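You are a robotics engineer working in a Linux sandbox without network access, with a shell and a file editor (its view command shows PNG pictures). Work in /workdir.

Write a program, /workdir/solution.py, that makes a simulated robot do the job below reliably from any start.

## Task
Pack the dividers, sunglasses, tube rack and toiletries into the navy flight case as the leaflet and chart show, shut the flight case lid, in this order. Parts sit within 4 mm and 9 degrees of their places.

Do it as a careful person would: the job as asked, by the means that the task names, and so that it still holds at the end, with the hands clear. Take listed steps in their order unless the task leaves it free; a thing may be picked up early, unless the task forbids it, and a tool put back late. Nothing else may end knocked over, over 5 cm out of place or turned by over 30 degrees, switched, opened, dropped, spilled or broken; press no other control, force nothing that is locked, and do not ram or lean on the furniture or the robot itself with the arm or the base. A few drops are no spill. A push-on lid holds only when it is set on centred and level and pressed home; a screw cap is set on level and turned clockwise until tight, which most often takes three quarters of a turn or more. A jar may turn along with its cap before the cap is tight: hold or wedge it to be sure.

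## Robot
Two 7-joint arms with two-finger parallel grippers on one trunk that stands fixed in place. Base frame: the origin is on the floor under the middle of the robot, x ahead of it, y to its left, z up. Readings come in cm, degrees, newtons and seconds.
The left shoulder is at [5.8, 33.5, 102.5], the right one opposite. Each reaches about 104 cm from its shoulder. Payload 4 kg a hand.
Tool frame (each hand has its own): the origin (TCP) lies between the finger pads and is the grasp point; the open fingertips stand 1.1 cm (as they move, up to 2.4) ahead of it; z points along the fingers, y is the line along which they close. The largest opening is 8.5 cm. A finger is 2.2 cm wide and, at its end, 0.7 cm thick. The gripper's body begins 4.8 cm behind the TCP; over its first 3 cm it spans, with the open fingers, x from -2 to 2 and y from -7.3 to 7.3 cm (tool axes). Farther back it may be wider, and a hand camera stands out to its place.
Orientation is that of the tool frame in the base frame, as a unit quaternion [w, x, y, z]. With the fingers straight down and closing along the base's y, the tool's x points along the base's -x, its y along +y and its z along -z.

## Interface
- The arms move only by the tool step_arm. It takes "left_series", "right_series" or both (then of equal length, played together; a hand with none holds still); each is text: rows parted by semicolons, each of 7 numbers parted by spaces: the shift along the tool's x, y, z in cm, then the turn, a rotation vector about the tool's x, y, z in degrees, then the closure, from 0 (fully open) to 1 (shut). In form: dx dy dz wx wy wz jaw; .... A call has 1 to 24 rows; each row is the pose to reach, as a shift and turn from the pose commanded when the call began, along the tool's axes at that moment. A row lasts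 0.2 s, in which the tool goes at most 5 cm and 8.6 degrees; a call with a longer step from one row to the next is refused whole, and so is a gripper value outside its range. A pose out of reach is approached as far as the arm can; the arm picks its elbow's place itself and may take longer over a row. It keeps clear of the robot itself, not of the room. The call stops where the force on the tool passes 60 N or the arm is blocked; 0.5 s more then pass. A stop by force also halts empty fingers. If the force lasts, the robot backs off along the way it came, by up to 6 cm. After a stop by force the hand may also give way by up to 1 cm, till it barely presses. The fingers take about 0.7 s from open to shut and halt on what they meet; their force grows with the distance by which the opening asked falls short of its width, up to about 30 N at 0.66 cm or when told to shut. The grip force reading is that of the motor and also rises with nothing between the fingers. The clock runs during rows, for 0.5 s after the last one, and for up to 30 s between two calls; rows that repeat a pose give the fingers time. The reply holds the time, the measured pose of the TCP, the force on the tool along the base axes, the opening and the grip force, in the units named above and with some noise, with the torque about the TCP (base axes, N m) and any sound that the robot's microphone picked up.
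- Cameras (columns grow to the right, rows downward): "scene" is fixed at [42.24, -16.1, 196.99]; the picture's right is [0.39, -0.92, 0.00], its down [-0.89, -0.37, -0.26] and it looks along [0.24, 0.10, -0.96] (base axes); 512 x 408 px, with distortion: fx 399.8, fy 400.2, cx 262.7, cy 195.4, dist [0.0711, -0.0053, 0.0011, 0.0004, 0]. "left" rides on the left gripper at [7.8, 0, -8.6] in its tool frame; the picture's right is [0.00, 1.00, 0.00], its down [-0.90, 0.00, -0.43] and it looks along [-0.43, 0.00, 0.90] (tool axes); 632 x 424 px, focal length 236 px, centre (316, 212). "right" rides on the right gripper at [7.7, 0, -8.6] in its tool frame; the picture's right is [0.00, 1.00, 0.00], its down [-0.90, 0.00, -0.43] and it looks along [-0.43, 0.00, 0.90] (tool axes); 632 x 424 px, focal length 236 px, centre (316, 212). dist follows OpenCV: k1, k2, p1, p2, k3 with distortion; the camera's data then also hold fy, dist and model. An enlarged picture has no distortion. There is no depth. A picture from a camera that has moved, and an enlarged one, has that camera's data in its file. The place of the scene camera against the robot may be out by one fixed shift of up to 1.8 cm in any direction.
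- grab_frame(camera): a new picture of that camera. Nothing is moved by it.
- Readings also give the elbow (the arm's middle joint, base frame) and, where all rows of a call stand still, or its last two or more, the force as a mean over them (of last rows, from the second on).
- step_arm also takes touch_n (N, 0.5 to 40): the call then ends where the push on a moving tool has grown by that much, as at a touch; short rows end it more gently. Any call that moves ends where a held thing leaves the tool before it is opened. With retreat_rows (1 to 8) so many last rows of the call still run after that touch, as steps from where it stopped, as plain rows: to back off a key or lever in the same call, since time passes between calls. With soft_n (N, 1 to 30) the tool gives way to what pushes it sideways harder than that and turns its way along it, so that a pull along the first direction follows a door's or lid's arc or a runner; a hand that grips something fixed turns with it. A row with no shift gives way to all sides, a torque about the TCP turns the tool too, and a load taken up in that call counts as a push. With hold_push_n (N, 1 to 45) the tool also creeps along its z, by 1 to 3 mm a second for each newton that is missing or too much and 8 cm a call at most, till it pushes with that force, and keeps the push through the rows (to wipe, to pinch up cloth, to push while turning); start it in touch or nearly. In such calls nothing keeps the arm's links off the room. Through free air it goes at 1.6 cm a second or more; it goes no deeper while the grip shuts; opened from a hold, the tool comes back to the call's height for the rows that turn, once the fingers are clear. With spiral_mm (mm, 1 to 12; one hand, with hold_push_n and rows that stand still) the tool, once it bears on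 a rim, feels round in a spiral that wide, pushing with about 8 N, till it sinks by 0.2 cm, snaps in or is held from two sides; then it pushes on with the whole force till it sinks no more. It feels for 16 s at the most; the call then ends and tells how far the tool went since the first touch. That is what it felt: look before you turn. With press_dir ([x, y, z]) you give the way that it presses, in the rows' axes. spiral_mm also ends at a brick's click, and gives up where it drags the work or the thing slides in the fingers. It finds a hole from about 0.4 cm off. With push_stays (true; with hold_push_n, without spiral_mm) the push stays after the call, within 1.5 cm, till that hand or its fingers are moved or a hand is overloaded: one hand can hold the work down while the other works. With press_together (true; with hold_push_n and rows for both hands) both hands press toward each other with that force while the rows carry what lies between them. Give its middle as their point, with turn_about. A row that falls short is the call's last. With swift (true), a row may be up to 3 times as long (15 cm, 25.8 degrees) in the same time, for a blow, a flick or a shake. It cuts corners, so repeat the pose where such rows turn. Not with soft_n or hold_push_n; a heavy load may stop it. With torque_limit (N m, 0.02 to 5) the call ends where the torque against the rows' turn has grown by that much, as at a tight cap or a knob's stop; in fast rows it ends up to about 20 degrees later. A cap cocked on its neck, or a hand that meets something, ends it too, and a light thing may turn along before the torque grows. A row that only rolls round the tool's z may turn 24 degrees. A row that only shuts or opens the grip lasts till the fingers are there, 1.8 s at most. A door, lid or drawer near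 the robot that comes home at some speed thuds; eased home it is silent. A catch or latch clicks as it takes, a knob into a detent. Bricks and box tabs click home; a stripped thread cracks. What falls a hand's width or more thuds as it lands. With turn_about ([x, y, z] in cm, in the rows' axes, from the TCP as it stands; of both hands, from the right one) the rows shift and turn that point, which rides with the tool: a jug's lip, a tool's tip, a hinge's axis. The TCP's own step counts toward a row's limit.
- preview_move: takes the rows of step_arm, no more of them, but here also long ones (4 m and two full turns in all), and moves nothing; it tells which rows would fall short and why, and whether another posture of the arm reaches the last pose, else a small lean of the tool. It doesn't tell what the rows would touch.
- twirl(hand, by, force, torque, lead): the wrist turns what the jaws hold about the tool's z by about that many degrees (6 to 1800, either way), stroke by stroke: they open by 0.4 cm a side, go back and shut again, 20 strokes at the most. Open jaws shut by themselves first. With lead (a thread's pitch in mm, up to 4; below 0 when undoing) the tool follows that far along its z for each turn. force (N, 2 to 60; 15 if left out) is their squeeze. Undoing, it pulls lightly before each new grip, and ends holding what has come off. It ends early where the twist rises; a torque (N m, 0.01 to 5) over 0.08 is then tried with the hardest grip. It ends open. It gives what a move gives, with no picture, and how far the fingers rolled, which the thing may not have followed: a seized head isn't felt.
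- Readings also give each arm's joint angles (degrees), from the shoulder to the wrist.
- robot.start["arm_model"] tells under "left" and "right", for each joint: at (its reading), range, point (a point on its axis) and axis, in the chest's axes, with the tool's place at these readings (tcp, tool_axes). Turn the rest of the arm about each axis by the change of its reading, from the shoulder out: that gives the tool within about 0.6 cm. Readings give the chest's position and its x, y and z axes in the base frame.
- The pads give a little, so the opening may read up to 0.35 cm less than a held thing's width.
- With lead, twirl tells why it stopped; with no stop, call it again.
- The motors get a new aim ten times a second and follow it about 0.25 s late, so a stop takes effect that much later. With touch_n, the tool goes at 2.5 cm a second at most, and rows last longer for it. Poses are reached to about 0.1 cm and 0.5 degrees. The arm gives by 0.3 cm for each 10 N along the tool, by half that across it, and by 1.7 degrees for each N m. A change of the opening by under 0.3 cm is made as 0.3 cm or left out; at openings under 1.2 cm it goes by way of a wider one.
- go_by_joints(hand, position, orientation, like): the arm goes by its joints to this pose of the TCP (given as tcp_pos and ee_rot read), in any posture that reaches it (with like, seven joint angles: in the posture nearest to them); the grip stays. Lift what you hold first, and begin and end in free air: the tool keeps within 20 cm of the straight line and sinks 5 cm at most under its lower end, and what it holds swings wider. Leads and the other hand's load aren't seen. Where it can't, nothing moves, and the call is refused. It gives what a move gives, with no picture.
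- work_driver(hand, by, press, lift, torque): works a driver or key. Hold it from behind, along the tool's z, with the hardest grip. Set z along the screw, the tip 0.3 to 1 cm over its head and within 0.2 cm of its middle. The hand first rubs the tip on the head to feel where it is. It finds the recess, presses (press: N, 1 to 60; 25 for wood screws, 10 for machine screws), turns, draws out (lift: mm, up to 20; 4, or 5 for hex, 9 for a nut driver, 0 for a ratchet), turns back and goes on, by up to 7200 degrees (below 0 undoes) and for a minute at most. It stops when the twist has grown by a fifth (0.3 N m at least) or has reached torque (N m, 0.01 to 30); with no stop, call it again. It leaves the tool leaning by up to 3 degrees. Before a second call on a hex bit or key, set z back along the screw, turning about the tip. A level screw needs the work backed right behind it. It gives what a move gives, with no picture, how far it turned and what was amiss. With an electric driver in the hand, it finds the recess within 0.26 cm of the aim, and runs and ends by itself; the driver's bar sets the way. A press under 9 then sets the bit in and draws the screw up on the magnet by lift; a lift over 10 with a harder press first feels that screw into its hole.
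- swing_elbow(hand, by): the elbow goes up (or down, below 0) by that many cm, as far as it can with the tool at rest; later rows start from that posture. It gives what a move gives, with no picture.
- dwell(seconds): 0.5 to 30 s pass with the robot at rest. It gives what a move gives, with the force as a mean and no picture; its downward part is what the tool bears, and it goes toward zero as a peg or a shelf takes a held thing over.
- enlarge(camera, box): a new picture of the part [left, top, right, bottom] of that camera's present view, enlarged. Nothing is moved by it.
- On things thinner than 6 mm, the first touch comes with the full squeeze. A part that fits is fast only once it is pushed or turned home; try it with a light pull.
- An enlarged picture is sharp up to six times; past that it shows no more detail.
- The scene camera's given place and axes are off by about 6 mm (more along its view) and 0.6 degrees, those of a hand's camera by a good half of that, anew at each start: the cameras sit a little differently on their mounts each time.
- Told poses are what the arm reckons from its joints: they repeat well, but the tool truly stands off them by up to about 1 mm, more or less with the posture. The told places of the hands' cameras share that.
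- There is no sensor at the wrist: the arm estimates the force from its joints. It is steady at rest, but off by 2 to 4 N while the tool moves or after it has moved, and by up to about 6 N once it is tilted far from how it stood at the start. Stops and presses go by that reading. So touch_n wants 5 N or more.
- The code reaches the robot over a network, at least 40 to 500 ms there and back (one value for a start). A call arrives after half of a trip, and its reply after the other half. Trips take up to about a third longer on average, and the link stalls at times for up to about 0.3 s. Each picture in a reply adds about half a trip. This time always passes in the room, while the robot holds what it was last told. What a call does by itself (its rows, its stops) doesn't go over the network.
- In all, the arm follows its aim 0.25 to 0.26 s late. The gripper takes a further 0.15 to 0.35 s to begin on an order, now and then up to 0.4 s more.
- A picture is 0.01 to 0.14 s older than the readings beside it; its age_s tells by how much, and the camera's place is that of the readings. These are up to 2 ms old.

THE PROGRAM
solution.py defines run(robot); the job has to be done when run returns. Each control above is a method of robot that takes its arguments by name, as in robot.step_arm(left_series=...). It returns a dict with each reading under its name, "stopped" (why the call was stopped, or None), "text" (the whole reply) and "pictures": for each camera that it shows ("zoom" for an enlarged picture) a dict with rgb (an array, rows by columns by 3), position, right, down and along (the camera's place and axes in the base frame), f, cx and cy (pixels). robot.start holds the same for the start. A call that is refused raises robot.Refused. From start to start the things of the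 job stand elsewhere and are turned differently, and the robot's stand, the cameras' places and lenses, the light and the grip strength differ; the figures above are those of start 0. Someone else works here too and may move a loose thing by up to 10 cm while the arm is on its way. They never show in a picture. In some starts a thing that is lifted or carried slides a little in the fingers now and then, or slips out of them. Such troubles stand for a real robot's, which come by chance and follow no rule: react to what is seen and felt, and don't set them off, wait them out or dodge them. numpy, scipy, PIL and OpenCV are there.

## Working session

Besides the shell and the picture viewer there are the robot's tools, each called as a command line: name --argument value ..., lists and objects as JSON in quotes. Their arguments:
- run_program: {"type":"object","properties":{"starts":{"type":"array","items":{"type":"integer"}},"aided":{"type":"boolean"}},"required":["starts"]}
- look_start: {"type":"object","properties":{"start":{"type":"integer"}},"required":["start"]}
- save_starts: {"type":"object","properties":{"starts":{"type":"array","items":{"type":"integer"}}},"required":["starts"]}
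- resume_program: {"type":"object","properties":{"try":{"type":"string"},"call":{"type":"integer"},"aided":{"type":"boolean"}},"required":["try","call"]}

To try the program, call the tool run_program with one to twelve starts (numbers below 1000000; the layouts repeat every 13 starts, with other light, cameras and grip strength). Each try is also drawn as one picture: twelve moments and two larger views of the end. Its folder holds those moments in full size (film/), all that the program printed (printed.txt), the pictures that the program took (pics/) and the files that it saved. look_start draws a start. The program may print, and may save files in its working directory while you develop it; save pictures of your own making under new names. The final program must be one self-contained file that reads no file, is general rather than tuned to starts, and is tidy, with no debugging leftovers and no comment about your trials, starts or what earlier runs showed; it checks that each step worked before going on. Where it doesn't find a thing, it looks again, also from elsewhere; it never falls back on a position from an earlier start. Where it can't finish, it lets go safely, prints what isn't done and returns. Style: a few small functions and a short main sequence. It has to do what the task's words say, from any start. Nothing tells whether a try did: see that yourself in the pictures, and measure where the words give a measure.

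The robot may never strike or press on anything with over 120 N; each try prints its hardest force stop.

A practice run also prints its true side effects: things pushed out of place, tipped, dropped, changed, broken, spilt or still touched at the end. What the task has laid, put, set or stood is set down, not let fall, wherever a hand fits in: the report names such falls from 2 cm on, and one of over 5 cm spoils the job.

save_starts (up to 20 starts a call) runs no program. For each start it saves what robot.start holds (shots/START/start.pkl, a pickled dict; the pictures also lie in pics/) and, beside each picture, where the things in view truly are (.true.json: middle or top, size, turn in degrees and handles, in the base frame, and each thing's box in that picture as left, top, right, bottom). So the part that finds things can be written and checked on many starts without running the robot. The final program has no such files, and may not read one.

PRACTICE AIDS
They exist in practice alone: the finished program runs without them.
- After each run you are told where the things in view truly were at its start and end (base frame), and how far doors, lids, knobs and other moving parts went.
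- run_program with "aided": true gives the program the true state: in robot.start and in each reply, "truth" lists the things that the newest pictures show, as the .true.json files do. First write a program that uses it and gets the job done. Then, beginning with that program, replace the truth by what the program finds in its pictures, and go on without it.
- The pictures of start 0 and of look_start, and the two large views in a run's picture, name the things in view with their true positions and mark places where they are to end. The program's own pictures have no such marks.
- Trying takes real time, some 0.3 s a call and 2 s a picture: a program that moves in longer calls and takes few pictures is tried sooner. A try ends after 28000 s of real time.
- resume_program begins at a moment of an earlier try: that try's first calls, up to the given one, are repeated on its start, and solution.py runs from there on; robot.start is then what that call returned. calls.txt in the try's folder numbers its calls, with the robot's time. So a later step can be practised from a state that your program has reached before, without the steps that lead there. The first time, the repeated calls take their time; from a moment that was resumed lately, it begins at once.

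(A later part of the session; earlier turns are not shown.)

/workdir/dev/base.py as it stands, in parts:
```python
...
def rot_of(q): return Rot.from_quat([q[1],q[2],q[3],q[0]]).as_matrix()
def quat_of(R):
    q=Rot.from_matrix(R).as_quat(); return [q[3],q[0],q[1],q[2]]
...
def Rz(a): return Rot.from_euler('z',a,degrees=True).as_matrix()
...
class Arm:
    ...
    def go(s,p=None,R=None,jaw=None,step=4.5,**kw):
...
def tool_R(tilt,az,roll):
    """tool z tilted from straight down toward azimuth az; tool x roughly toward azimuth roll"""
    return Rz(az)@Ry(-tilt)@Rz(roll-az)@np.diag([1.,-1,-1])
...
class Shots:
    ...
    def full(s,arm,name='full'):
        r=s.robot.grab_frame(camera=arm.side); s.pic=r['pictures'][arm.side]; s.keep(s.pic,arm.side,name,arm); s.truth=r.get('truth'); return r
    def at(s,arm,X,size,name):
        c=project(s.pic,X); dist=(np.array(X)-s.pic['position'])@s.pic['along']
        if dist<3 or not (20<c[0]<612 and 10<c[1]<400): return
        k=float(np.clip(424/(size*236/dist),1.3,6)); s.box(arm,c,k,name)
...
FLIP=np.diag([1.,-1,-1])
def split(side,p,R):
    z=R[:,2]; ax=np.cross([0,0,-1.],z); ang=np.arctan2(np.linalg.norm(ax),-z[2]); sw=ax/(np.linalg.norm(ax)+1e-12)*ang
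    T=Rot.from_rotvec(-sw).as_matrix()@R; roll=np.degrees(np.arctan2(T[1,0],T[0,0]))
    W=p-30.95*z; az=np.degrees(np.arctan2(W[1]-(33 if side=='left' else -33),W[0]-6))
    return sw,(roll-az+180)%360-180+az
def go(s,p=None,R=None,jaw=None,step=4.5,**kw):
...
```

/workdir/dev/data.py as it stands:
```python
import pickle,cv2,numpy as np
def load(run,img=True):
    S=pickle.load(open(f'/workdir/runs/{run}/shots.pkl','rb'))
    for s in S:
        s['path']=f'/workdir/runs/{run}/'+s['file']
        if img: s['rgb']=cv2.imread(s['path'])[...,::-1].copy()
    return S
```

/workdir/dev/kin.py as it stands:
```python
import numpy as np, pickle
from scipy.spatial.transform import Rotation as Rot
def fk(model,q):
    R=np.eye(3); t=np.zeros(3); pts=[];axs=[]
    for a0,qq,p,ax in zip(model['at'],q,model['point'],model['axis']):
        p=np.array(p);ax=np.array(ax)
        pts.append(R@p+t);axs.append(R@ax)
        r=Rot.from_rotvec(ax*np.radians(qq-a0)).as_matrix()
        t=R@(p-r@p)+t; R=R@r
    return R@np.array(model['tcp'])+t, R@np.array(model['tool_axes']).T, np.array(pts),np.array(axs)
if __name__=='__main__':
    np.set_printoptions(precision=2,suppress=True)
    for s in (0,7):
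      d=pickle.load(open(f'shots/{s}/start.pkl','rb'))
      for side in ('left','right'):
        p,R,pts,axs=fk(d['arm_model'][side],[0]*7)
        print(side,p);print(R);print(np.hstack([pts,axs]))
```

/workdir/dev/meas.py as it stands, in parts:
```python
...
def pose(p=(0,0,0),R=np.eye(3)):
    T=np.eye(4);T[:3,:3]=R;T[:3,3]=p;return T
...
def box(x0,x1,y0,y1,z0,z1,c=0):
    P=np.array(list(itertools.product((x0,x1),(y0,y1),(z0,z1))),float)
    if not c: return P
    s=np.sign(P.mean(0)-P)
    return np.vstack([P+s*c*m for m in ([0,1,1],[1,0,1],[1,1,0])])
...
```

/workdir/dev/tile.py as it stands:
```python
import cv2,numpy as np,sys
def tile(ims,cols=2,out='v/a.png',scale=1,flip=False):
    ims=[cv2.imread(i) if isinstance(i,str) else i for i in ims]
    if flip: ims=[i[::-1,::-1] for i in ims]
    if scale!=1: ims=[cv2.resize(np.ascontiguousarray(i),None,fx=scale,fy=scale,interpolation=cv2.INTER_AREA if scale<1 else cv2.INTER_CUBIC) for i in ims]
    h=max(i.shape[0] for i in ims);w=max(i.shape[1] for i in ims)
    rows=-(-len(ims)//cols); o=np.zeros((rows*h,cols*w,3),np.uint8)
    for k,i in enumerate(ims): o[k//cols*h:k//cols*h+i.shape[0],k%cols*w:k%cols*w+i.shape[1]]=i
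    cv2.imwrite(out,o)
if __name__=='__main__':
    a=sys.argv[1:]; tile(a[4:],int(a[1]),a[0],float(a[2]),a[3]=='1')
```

View /workdir/v/a.png

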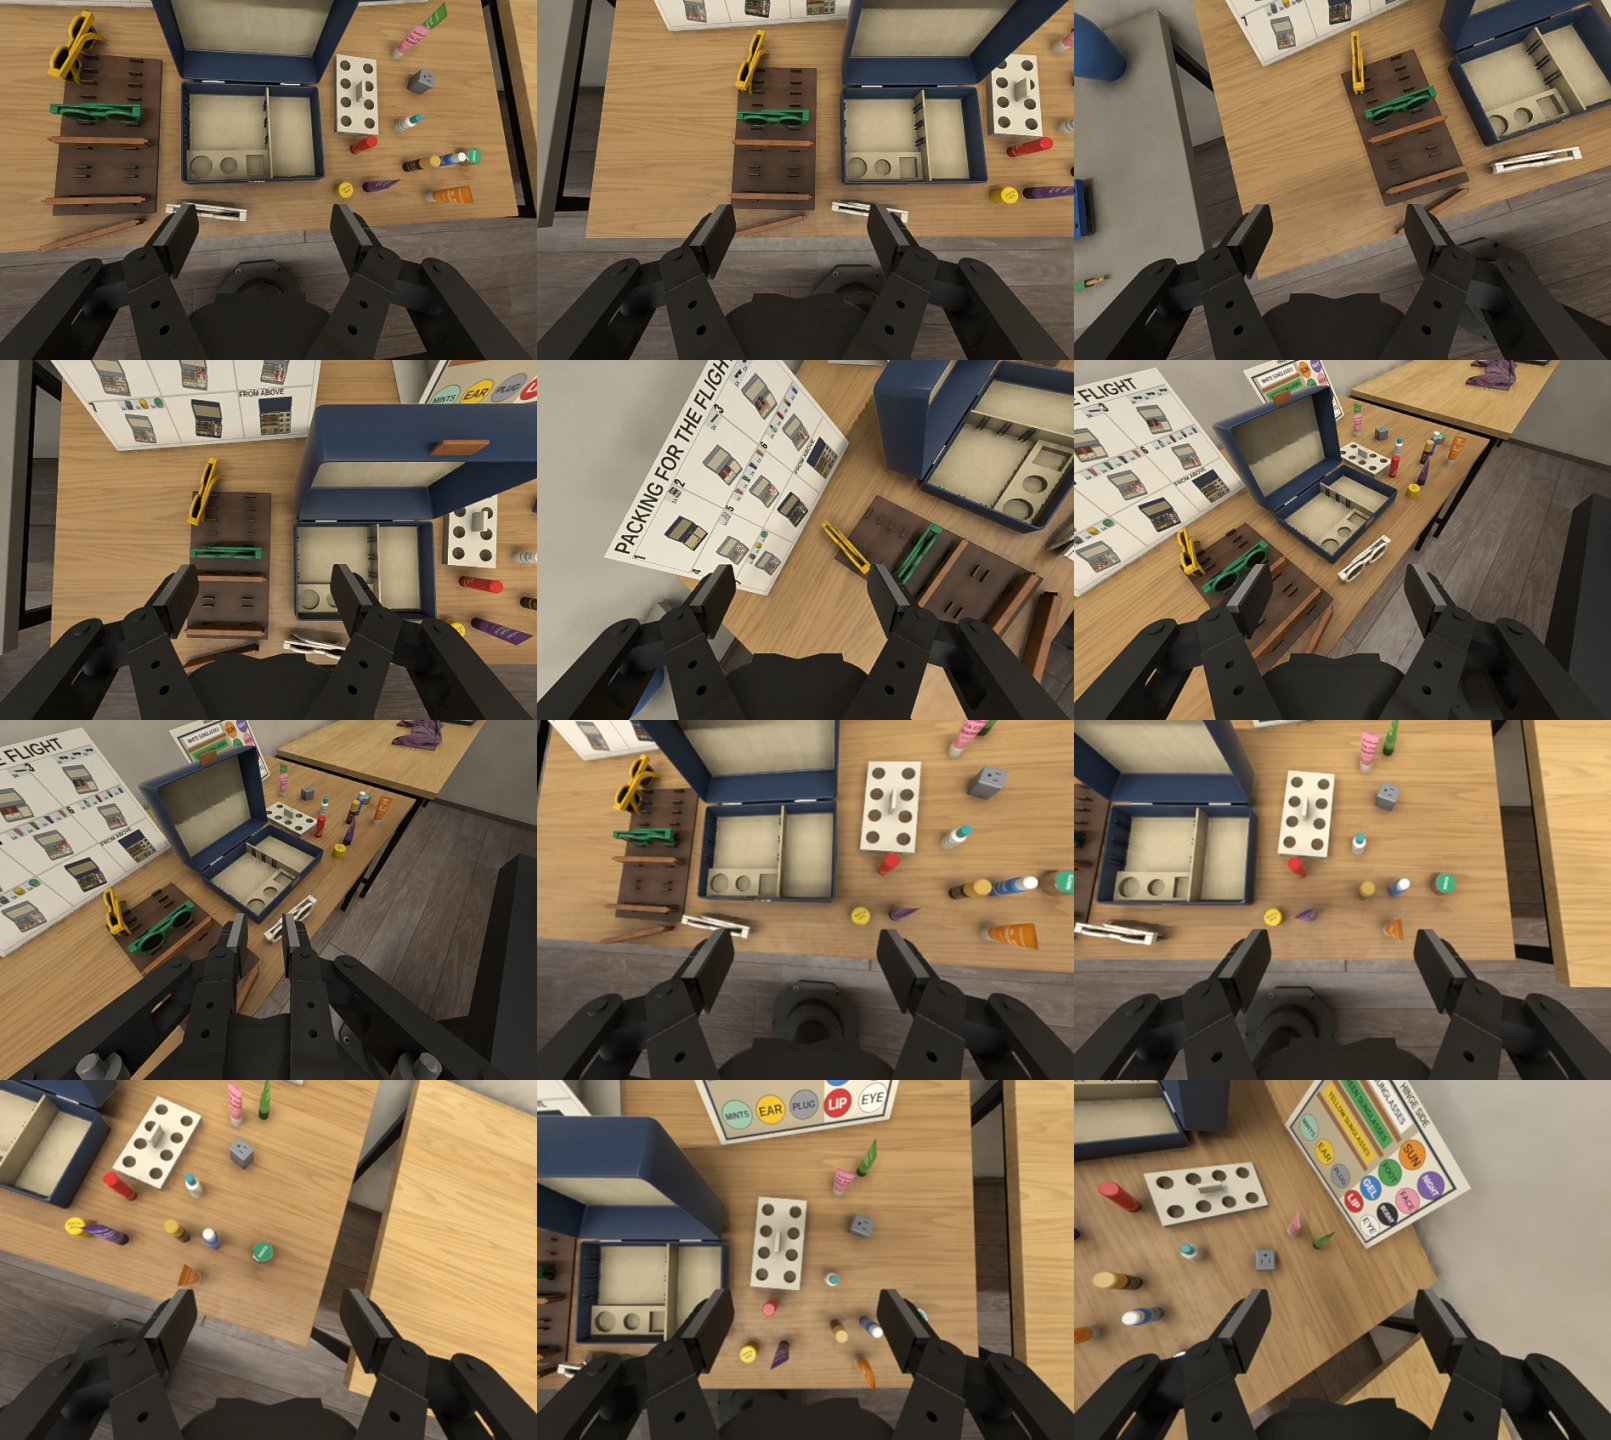

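```bash
cd /workdir/dev; cat > t_ik.py <<'E'
from base import *; from kin import fk; from data import load
np.set_printoptions(precision=1,suppress=True,linewidth=170)
d=pickle.load(open('../shots/0/start.pkl','rb')); S=load('008_start0',False)
def jac(m,q):
    p,R,pts,ax=fk(m,q); p=p+d['chest position'] if 'chest position' in d else p+[0,0,102.48]
    return p,R,np.vstack([np.cross(ax,p-[0,0,102.48]-pts).T/100,ax.T])
def follow(side,q,p0,R0,p1,R1,k,q0):
    m=d['arm_model'][side]; s0,r0=split(side,p0,R0); s1,r1=split(side,p1,R1)
    n=int(max(1,np.ceil(np.linalg.norm(p1-p0)/4.5),np.ceil((np.degrees(np.linalg.norm(s1-s0))+abs(r1-r0))/8)))*2
    for t in np.arange(1,n+1)/n:
        P=p0+(p1-p0)*t; M=Rot.from_rotvec(s0+(s1-s0)*t).as_matrix()@Rz(r0+(r1-r0)*t)@FLIP
        for it in range(3):
            p,R,J=jac(m,q); e=np.r_[(P-p)/100,Rot.from_matrix(M@R.T).as_rotvec()]; Ji=np.linalg.pinv(J)
            q=q+np.degrees(Ji@e)+(np.eye(7)-Ji@J)@(q0-q)*k*(it==0)
    return q
for k in (0,0.01,0.05):
  print('k',k)
  for side,s in (('left',1),('right',-1)):
    q=np.array(d[side+'_joint angles']); q0=q.copy(); p=np.array(d[side+'_tcp_pos']);R=rot_of(d[side+'_ee_rot'])
    W=[(np.array([42,32*s,112.]),tool_R(0,0,-170*s)),(np.array([42,32*s,108.]),tool_R(25,0,0))]+[(np.array([x,y*s,z*1.]),tool_R(t,az*s,ro*s)) for x,y,z,t,az,ro in [(53,7,103,33,-15,0),(53,26,103,33,0,0),(54,47,103,35,-10,-20),(70,24,105,28,0,0),(80,44,108,42,-35,-70)]]
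    real=[np.array(x['reading'][side+'_joint angles']) for x in S if x['name']=='full' and x['side']==side]
    for i,(P,M) in enumerate(W):
        q=follow(side,q,p,R,P,M,k,q0); p,R=P,M
        if i>=2: print(side,q,real[i-2]); q=real[i-2]
E
python t_ik.py
```

```text
k 0
left [-101.3  -23.5 -115.7  102.8  -29.8   35.6   -2.9] [ -98.7  -25.9 -110.1  102.7  -35.7   37.8    2.1]
left [-108.1  -15.3 -104.4  113.1  -27.4   31.9   18.2] [-107.1  -15.9 -102.9  113.1  -28.7   32.3   19.4]
left [-168.   -17.  -123.6  107.9  -55.3   51.7   92.4] [-168.5  -16.7 -124.3  107.8  -54.6   51.6   91.7]
left [-139.9  -39.  -117.6   74.2  -43.9   59.7   21.6] [-138.   -40.8 -112.6   74.5  -48.    61.4   23.7]
left [-191.3  -48.6 -142.9   45.4  -67.2   79.6  109.7] [-175.3  -62.3  -86.2   51.8 -109.8  101.   102.1]
right [ -5.8  21.7 -54.8 102.8  50.1  43.5 -73.7] [ -3.9  20.8 -51.9 102.5  48.   42.9 -72.1]
right [-38.2  11.  -58.6 113.2  35.4  33.5 -42.4] [-39.   11.1 -59.7 113.3  36.2  33.6 -43.1]
right [-84.1  32.  -81.  107.5  31.6  35.5  13.4] [-84.2  32.3 -81.5 107.4  32.4  36.   12.7]
right [-15.4  35.3 -46.8  74.3  41.5  57.1 -35.9] [-15.7  35.6 -47.9  74.4  42.7  57.5 -36.6]
right [-41.6  61.6 -80.2  44.6  40.9  67.5  68.1] [-41.6  61.2 -79.2  44.7  40.   67.2  68.3]
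k 0.01
left [ -99.4  -25.1 -112.   102.7  -33.7   37.     0.3] [ -98.7  -25.9 -110.1  102.7  -35.7   37.8    2.1]
left [-106.1  -17.4 -100.4  113.1  -32.3   33.4   22.6] [-107.1  -15.9 -102.9  113.1  -28.7   32.3   19.4]
left [-164.9  -18.5 -118.7  107.8  -57.4   53.7   93.9] [-168.5  -16.7 -124.3  107.8  -54.6   51.6   91.7]
left [-137.7  -41.9 -110.6   74.1  -50.    62.9   24.8] [-138.   -40.8 -112.6   74.5  -48.    61.4   23.7]
left [-188.8  -50.1 -134.4   45.2  -73.9   82.7  110.6] [-175.3  -62.3  -86.2   51.8 -109.8  101.   102.1]
right [ -4.   20.7 -51.9 102.8  48.2  42.4 -72.3] [ -3.9  20.8 -51.9 102.5  48.   42.9 -72.1]
right [-33.6   9.6 -52.5 113.3  31.8  32.4 -39.2] [-39.   11.1 -59.7 113.3  36.2  33.6 -43.1]
right [-83.2  28.9 -76.9 107.5  24.3  33.7  19.9] [-84.2  32.3 -81.5 107.4  32.4  36.   12.7]
right [-12.4  33.5 -40.3  74.4  36.3  55.1 -32.9] [-15.7  35.6 -47.9  74.4  42.7  57.5 -36.6]
right [-41.   58.6 -71.1  44.6  31.2  65.3  71.7] [-41.6  61.2 -79.2  44.7  40.   67.2  68.3]
k 0.05
left [-94.3 -33.1 -98.  102.6 -49.2  44.7  12.6] [ -98.7  -25.9 -110.1  102.7  -35.7   37.8    2.1]
left [-103.3  -25.   -89.9  113.   -46.5   40.2   35.3] [-107.1  -15.9 -102.9  113.1  -28.7   32.3   19.4]
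left [-158.3  -23.7 -106.6  107.7  -63.2   60.4   97.9] [-168.5  -16.7 -124.3  107.8  -54.6   51.6   91.7]
left [-135.1  -48.2  -97.7   74.   -61.4   70.4   29.9] [-138.   -40.8 -112.6   74.5  -48.    61.4   23.7]
left [-185.8  -53.  -121.9   45.   -84.1   87.6  111.2] [-175.3  -62.3  -86.2   51.8 -109.8  101.   102.1]
right [ -96.6  -28.5 -105.3  102.7  -41.1   40.1    6.3] [ -3.9  20.8 -51.9 102.5  48.   42.9 -72.1]
right [-19.    7.  -35.1 113.6  24.1  30.5 -32.3] [-39.   11.1 -59.7 113.3  36.2  33.6 -43.1]
right [-75.3  19.6 -59.2 107.7  -2.1  31.4  43.7] [-84.2  32.3 -81.5 107.4  32.4  36.   12.7]
right [ -1.9  29.6 -20.3  74.9  21.1  51.  -23.2] [-15.7  35.6 -47.9  74.4  42.7  57.5 -36.6]
right [-36.7  51.7 -46.1  45.    4.7  62.4  82.7] [-41.6  61.2 -79.2  44.7  40.   67.2  68.3]
```

```bash
cd /workdir/dev; python -c "
from data import *
import numpy as np
np.set_printoptions(precision=3,suppress=True,linewidth=170)
S=load('008_start0')
for i in (0,15,29,49):
    F=S[i]['rgb'].astype(float)
    for k,(r,c) in enumerate(((0,0),(0,316),(212,0),(212,316))):
        t=S[i+1+k]; print(i,k,t['rgb'].mean((0,1))/F[r:r+212,c:c+316].mean((0,1)),t['f'],t['cx'],t['cy'],t.get('age_s'))
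"; cd ..; python dev/kin.py | head -24
```

```text
0 0 [1.108 1.109 1.111] 472.1 632.0 424.0 0.022
0 1 [0.932 0.93  0.928] 472.1 0.0 424.0 0.028
0 2 [1.028 1.027 1.025] 472.1 632.0 0.0 0.034
0 3 [1.006 1.004 1.002] 472.1 0.0 0.0 0.017
15 0 [1.024 1.026 1.028] 472.1 632.0 424.0 0.044
15 1 [1.017 1.018 1.018] 472.1 0.0 424.0 0.017
15 2 [0.927 0.924 0.92 ] 472.1 632.0 0.0 0.033
15 3 [0.874 0.871 0.865] 472.1 0.0 0.0 0.029
29 0 [0.97  0.969 0.968] 472.1 632.0 424.0 0.043
29 1 [0.906 0.904 0.9  ] 472.1 0.0 424.0 0.042
29 2 [0.977 0.975 0.973] 472.1 632.0 0.0 0.015
29 3 [0.962 0.961 0.96 ] 472.1 0.0 0.0 0.031
49 0 [1.09  1.09  1.092] 472.1 632.0 424.0 0.032
49 1 [1.027 1.028 1.03 ] 472.1 0.0 424.0 0.029
49 2 [1.153 1.158 1.165] 472.1 632.0 0.0 0.035
49 3 [1.042 1.043 1.044] 472.1 0.0 0.0 0.021
left [  6.    32.86 104.46]
[[-1.  0.  0.]
 [-0. -1. -0.]
 [ 0. -0.  1.]]
[[  6.    33.   -12.84   0.     0.    -1.  ]
 [  6.    33.54  -0.    -0.     1.     0.  ]
 [  6.01  34.18  21.04   0.    -0.     1.  ]
 [  6.    33.54  42.08  -0.     1.     0.  ]
 [  6.    32.9   62.93   0.     0.     1.  ]
 [  6.01  32.88  73.51  -0.     1.     0.  ]
 [  6.    32.86  90.25   0.    -0.     1.  ]]
right [  5.99 -32.86 104.45]
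[[-1. -0. -0.]
 [ 0. -1. -0.]
 [-0. -0.  1.]]
[[  6.   -33.   -12.84   0.     0.     1.  ]
 [  6.   -33.54  -0.     0.     1.     0.  ]
 [  6.   -34.17  21.03   0.     0.    -1.  ]
 [  6.   -33.53  42.08   0.     1.     0.  ]
 [  6.   -32.89  62.92   0.    -0.    -1.  ]
 [  6.   -32.88  73.5   -0.     1.     0.  ]
 [  5.99 -32.86  90.24   0.     0.    -1.  ]]
left [  6.01  32.87 104.47]
[[-1. -0.  0.]
```

```bash
cd /workdir/dev; cat > k2.py <<'E'
from base import *
from meas import pose
UPPER,FORE,HAND=42.08,31.43,30.95
SIGN={'left':np.array([-1,1,1,1,1,1,1]),'right':np.array([1,1,-1,1,-1,1,-1])}
SH={'left':np.array([6,33,102.48]),'right':np.array([6,-33,102.48])}
LIM=np.array([175,126,175,145,175,117,175]); T0=np.diag([-1.,-1,1])
def rz(a): c,s=np.cos(a),np.sin(a); return np.array([[c,-s,0],[s,c,0],[0,0,1]])
def ry(a): c,s=np.cos(a),np.sin(a); return np.array([[c,0,s],[0,1,0],[-s,0,c]])
def forward(side,q):
    t=np.radians(q*SIGN[side]); A=rz(t[0])@ry(t[1]); B=A@rz(t[2])@ry(t[3]); C=B@rz(t[4])@ry(t[5])@rz(t[6])@T0
    return pose(SH[side]+UPPER*A[:,2]+FORE*B[:,2]+HAND*C[:,2],C)
def postures(side,T):
    w=T[:3,3]-HAND*T[:3,2]-SH[side]; d=np.linalg.norm(w)
    if not 28<d<73: return
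    n=w/d; a=(UPPER**2-FORE**2+d*d)/(2*d); up=np.array([0,0,1.])-n*n[2]; up/=np.linalg.norm(up); out=np.cross(up,n)*np.sign(SH[side][1])
    for sw in (25,40,12,55):
        e=n*a+np.sqrt(UPPER**2-a*a)*(np.cos(np.radians(sw))*up+np.sin(np.radians(sw))*out)
        t=[np.arctan2(e[1],e[0]),np.arccos(e[2]/UPPER)]; A=rz(t[0])@ry(t[1]); f=A.T@(w-e)/FORE
        t+=[np.arctan2(f[1],f[0]),np.arccos(f[2])]; M=(A@rz(t[2])@ry(t[3])).T@T[:3,:3]@T0
        for s in (1,-1):
            q=np.degrees(t+[np.arctan2(s*M[1,2],s*M[0,2]),s*np.arccos(M[2,2]),np.arctan2(s*M[2,1],-s*M[2,0])])*SIGN[side]
            if (abs(q)<LIM-8).all() and abs(q[5])>12 and abs(q[4])<130: yield q
def posture(side,T): return next(postures(side,T),None)
def jump(a,T,verbose=False):
    q1=posture(a.side,T); q0=np.array(a.last[a.side+'_joint angles']); n=int(np.ceil(abs(q1-q0).max()/70))
    for k in range(1,n+1):
        q=q0+(q1-q0)*k/n; M=T if k==n else forward(a.side,q)
        r=a.robot.go_by_joints(hand=a.side,position=list(M[:3,3]),orientation=quat_of(M[:3,:3]),like=list(q))
        if verbose: print(q,np.array(r[a.side+'_joint angles'])-q,np.array(r[a.side+'_tcp_pos'])-M[:3,3],r['time'],r['stopped'])
    a.last=r; a.p=T[:3,3].copy(); a.R=T[:3,:3].copy(); return r
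E
cd ..; cat > solution.py <<'E'
import sys; sys.path.insert(0,'/workdir/dev')
from k2 import *
np.set_printoptions(precision=2,suppress=True,linewidth=170)
def run(robot):
    A={'left':Arm(robot,'left'),'right':Arm(robot,'right')}; S=Shots(robot)
    for side,s in (('left',1),('right',-1)):
        a=A[side]
        for k,(x,y,z,t,az,ro) in enumerate([(53,36,103,33,-10,-10),(52,8,103,31,-15,0),(72,30,106,28,-10,-20)]):
            r=jump(a,pose([x,y*s,z],tool_R(t,az*s,ro*s)),True)
            if k==0: print(r['text'])
            S.full(a,'full')
            for c in ([158,106],[474,106],[316,300]): S.box(a,c,2,'tile')
            r=a.go(); print('  still',np.array(r[side+'_tcp_pos'])-a.p)
        jump(a,pose([46,30*s,102],tool_R(55,-50*s,-50*s)),True)
        S.full(a,'full'); S.at(a,[70,0,78],34,'case')
        a.go(jaw=0.72); a.go(); S.full(a,'full'); S.box(a,[316,265],4,'pads'); a.go(jaw=0)
E
```

```text
(no output)
```

run_program --starts '[1]'

```text
start 1: the program ran to its end; ended at 89 s after 60 calls; force stops 0; side effects: none; picture: runs/009_start1/film.png
truly, at the start (base frame, cm): tan divider middle [56.9, 46.7, 76.1], turned -96.0 degrees; tan divider middle [62.0, 46.1, 76.1], turned -96.0 degrees; tan divider middle [67.2, 45.6, 76.1], turned -96.0 degrees; folded white sunglasses middle [77.2, 35.7, 76.9], turned 16.0 degrees; folded green sunglasses middle [52.2, 25.2, 76.5], turned -63.0 degrees; folded yellow sunglasses middle [88.2, 46.5, 75.0], turned 81.0 degrees; cream tube rack middle [74.7, -7.0, 76.0], turned -92.0 degrees; sun cream tube middle [81.4, -15.9, 78.4], turned 100.0 degrees; night cream tube middle [75.2, -20.4, 78.1], turned -128.0 degrees; foot cream tube middle [87.8, -9.4, 78.4], turned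 21.0 degrees; face wash tube middle [65.8, -27.4, 78.1], turned 156.0 degrees; hand gel bottle middle [60.3, -18.2, 77.7], turned 128.0 degrees; perfume roller middle [67.7, -18.1, 77.6], turned -15.0 degrees; lip balm stick middle [80.1, -25.3, 77.2], turned -101.0 degrees; eye drop bottle middle [76.5, -35.8, 77.0], turned -83.0 degrees; mint tin middle [53.5, 7.6, 75.3], turned 1.0 degrees
truly, at the end (base frame, cm): tan divider middle [56.9, 46.7, 76.1], turned -96.0 degrees; tan divider middle [62.0, 46.1, 76.1], turned -96.0 degrees; tan divider middle [67.2, 45.6, 76.1], turned -96.0 degrees; folded white sunglasses middle [77.2, 35.7, 76.9], turned 16.0 degrees; folded green sunglasses middle [52.2, 25.2, 76.5], turned -63.0 degrees; folded yellow sunglasses middle [88.2, 46.5, 75.0], turned 81.0 degrees; cream tube rack middle [74.7, -7.0, 76.0], turned -92.0 degrees; sun cream tube middle [81.4, -15.9, 78.4], turned 100.0 degrees; night cream tube middle [75.2, -20.4, 78.1], turned -128.0 degrees; foot cream tube middle [87.8, -9.4, 78.4], turned 21.0 degrees; face wash tube middle [65.8, -27.4, 78.1], turned 156.0 degrees; hand gel bottle middle [60.3, -18.2, 77.7], turned 128.0 degrees; perfume roller middle [67.7, -18.1, 77.6], turned -15.0 degrees; lip balm stick middle [80.1, -25.3, 77.2], turned -101.0 degrees; eye drop bottle middle [76.5, -35.8, 77.0], turned -83.0 degrees; mint tin middle [53.5, 7.6, 75.3], turned 1.0 degrees
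.0, 1.0]]
  still [-0.02 -0.04 -0.01]
[-14.1   22.04 -65.46 104.33  50.16  47.71 -73.97] [ 3.5   0.16  5.26 -1.23 -1.16 -1.71  1.87] [-0.03  0.01 -0.04] 18.3 None
  still [-0.02  0.02 -0.04]
[-16.    28.07 -50.38  87.    37.21  50.4  -35.18] [ 2.1   0.83  2.98 -1.6  -1.31 -0.3   1.58] [ 0.03 -0.03  0.01] 24.1 None
[-21.41  33.93 -40.55  70.91  25.42  54.8    1.64] [ 0.31  0.97  0.25 -0.71  0.38 -0.4   0.06] [ 0.   -0.02 -0.03] 26.9 None
  still [-0.01 -0.03  0.01]
[-54.22  28.97 -54.06  99.1  -14.53  46.71  59.48] [ 1.12  1.33  1.16 -1.2   0.63 -0.01 -0.08] [ 0.02 -0.01  0.01] 33.8 None
[-87.45  23.03 -67.91 128.01 -54.86  39.03 117.35] [ 1.85  2.37  1.91 -1.61  2.56 -0.53 -1.25] [-0.01 -0.03 -0.02] 37.6 None
[-14.88  19.95 -42.2   85.38  13.56  70.69  92.63] [ 1.48  1.05  1.9  -1.18 -0.06  0.11  0.57] [-0.01 -0.01  0.01] 48.3 None
[-46.26  19.4  -63.01  99.95  19.73  51.38  42.06] [ 2.46  1.3   3.01 -1.35  0.47 -0.18  0.54] [-0.01 -0.11 -0.05] 51.8 None
[-77.64  18.85 -83.81 114.53  25.89  32.07  -8.51] [ 4.34  0.85  5.91 -1.43 -1.19 -0.77  2.71] [ 0.04 -0.01 -0.03] 55.3 None
time: 55.3
left_tcp_pos: [46.04, 30.0, 102.0]
left_ee_rot: [0.195, 0.804, -0.376, 0.418]
left_wrist_force: [1.0, 1.9, 0.5]
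left_moment: [0.0, -0.14, -0.07]
left_width: 8.53
left_gripper_force: 0.0
left_joint angles: [-85.7, 25.3, -66.2, 126.5, -52.4, 38.3, 116.4]
left_elbow: [6.4, 50.51, 140.79]
right_tcp_pos: [53.04, -36.01, 102.97]
right_ee_rot: [-0.026, 0.955, 0.084, 0.284]
right_wrist_force: [0.9, 0.4, -1.0]
right_moment: [0.12, -0.04, 0.05]
right_width: 8.53
right_gripper_force: 0.0
right_joint angles: [-73.3, 19.7, -77.9, 113.1, 24.7, 31.3, -5.8]
right_elbow: [8.91, -46.28, 142.29]
chest position: [-0.0, -0.01, 102.47]
chest axes: [[1.0, 0.0, 0.0], [0.0, 1.0, 0.0], [0.0, 0.0, 1.0]]
  still [ 0.04  0.   -0.02]
[-14.1   22.04 -65.46 104.33  50.16  47.71 -73.97] [ 3.5   0.46  4.86 -1.53 -0.86 -1.11  1.67] [ 0.01 -0.02  0.01] 62.4 None
  still [ 0.01 -0.02  0.02]
[-16.    28.22 -50.58  86.85  37.31  50.7  -35.28] [ 1.8   0.78  2.48 -1.15 -0.61 -0.7   0.78] [ 0.04  0.03 -0.  ] 68.2 None
[-21.41  33.93 -40.55  70.91  25.42  54.8    1.64] [ 0.31  1.27  0.05 -1.21  0.38  0.1   0.16] [ 0.02 -0.03 -0.04] 71.0 None
  still [ 0.    0.01 -0.03]
[-54.27  29.12 -54.21  98.85 -14.48  46.96  59.58] [ 1.27  1.48  1.31 -1.45  0.68  0.24  0.12] [ 0.03 -0.03 -0.01] 77.8 None
[-87.45  23.03 -67.91 128.01 -54.86  39.03 117.35] [ 1.95  2.27  2.21 -1.81  2.76 -0.23 -1.25] [ 0.04 -0.06  0.02] 81.7 None
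```

```bash
cd /workdir; sed -i 's/,True)/)/; /r\[.text.\]/d; /still/d' solution.py; sed -i 's/^def run(robot):/def run(robot):\n    t0=time.time()/' solution.py; echo "    print('real',round(time.time()-t0))" >> solution.py; cat solution.py
```

```text
import sys; sys.path.insert(0,'/workdir/dev')
from k2 import *
np.set_printoptions(precision=2,suppress=True,linewidth=170)
def run(robot):
    t0=time.time()
    A={'left':Arm(robot,'left'),'right':Arm(robot,'right')}; S=Shots(robot)
    for side,s in (('left',1),('right',-1)):
        a=A[side]
        for k,(x,y,z,t,az,ro) in enumerate([(53,36,103,33,-10,-10),(52,8,103,31,-15,0),(72,30,106,28,-10,-20)]):
            r=jump(a,pose([x,y*s,z],tool_R(t,az*s,ro*s)))
            S.full(a,'full')
            for c in ([158,106],[474,106],[316,300]): S.box(a,c,2,'tile')
        jump(a,pose([46,30*s,102],tool_R(55,-50*s,-50*s)))
        S.full(a,'full'); S.at(a,[70,0,78],34,'case')
        a.go(jaw=0.72); a.go(); S.full(a,'full'); S.box(a,[316,265],4,'pads'); a.go(jaw=0)
    print('real',round(time.time()-t0))
```

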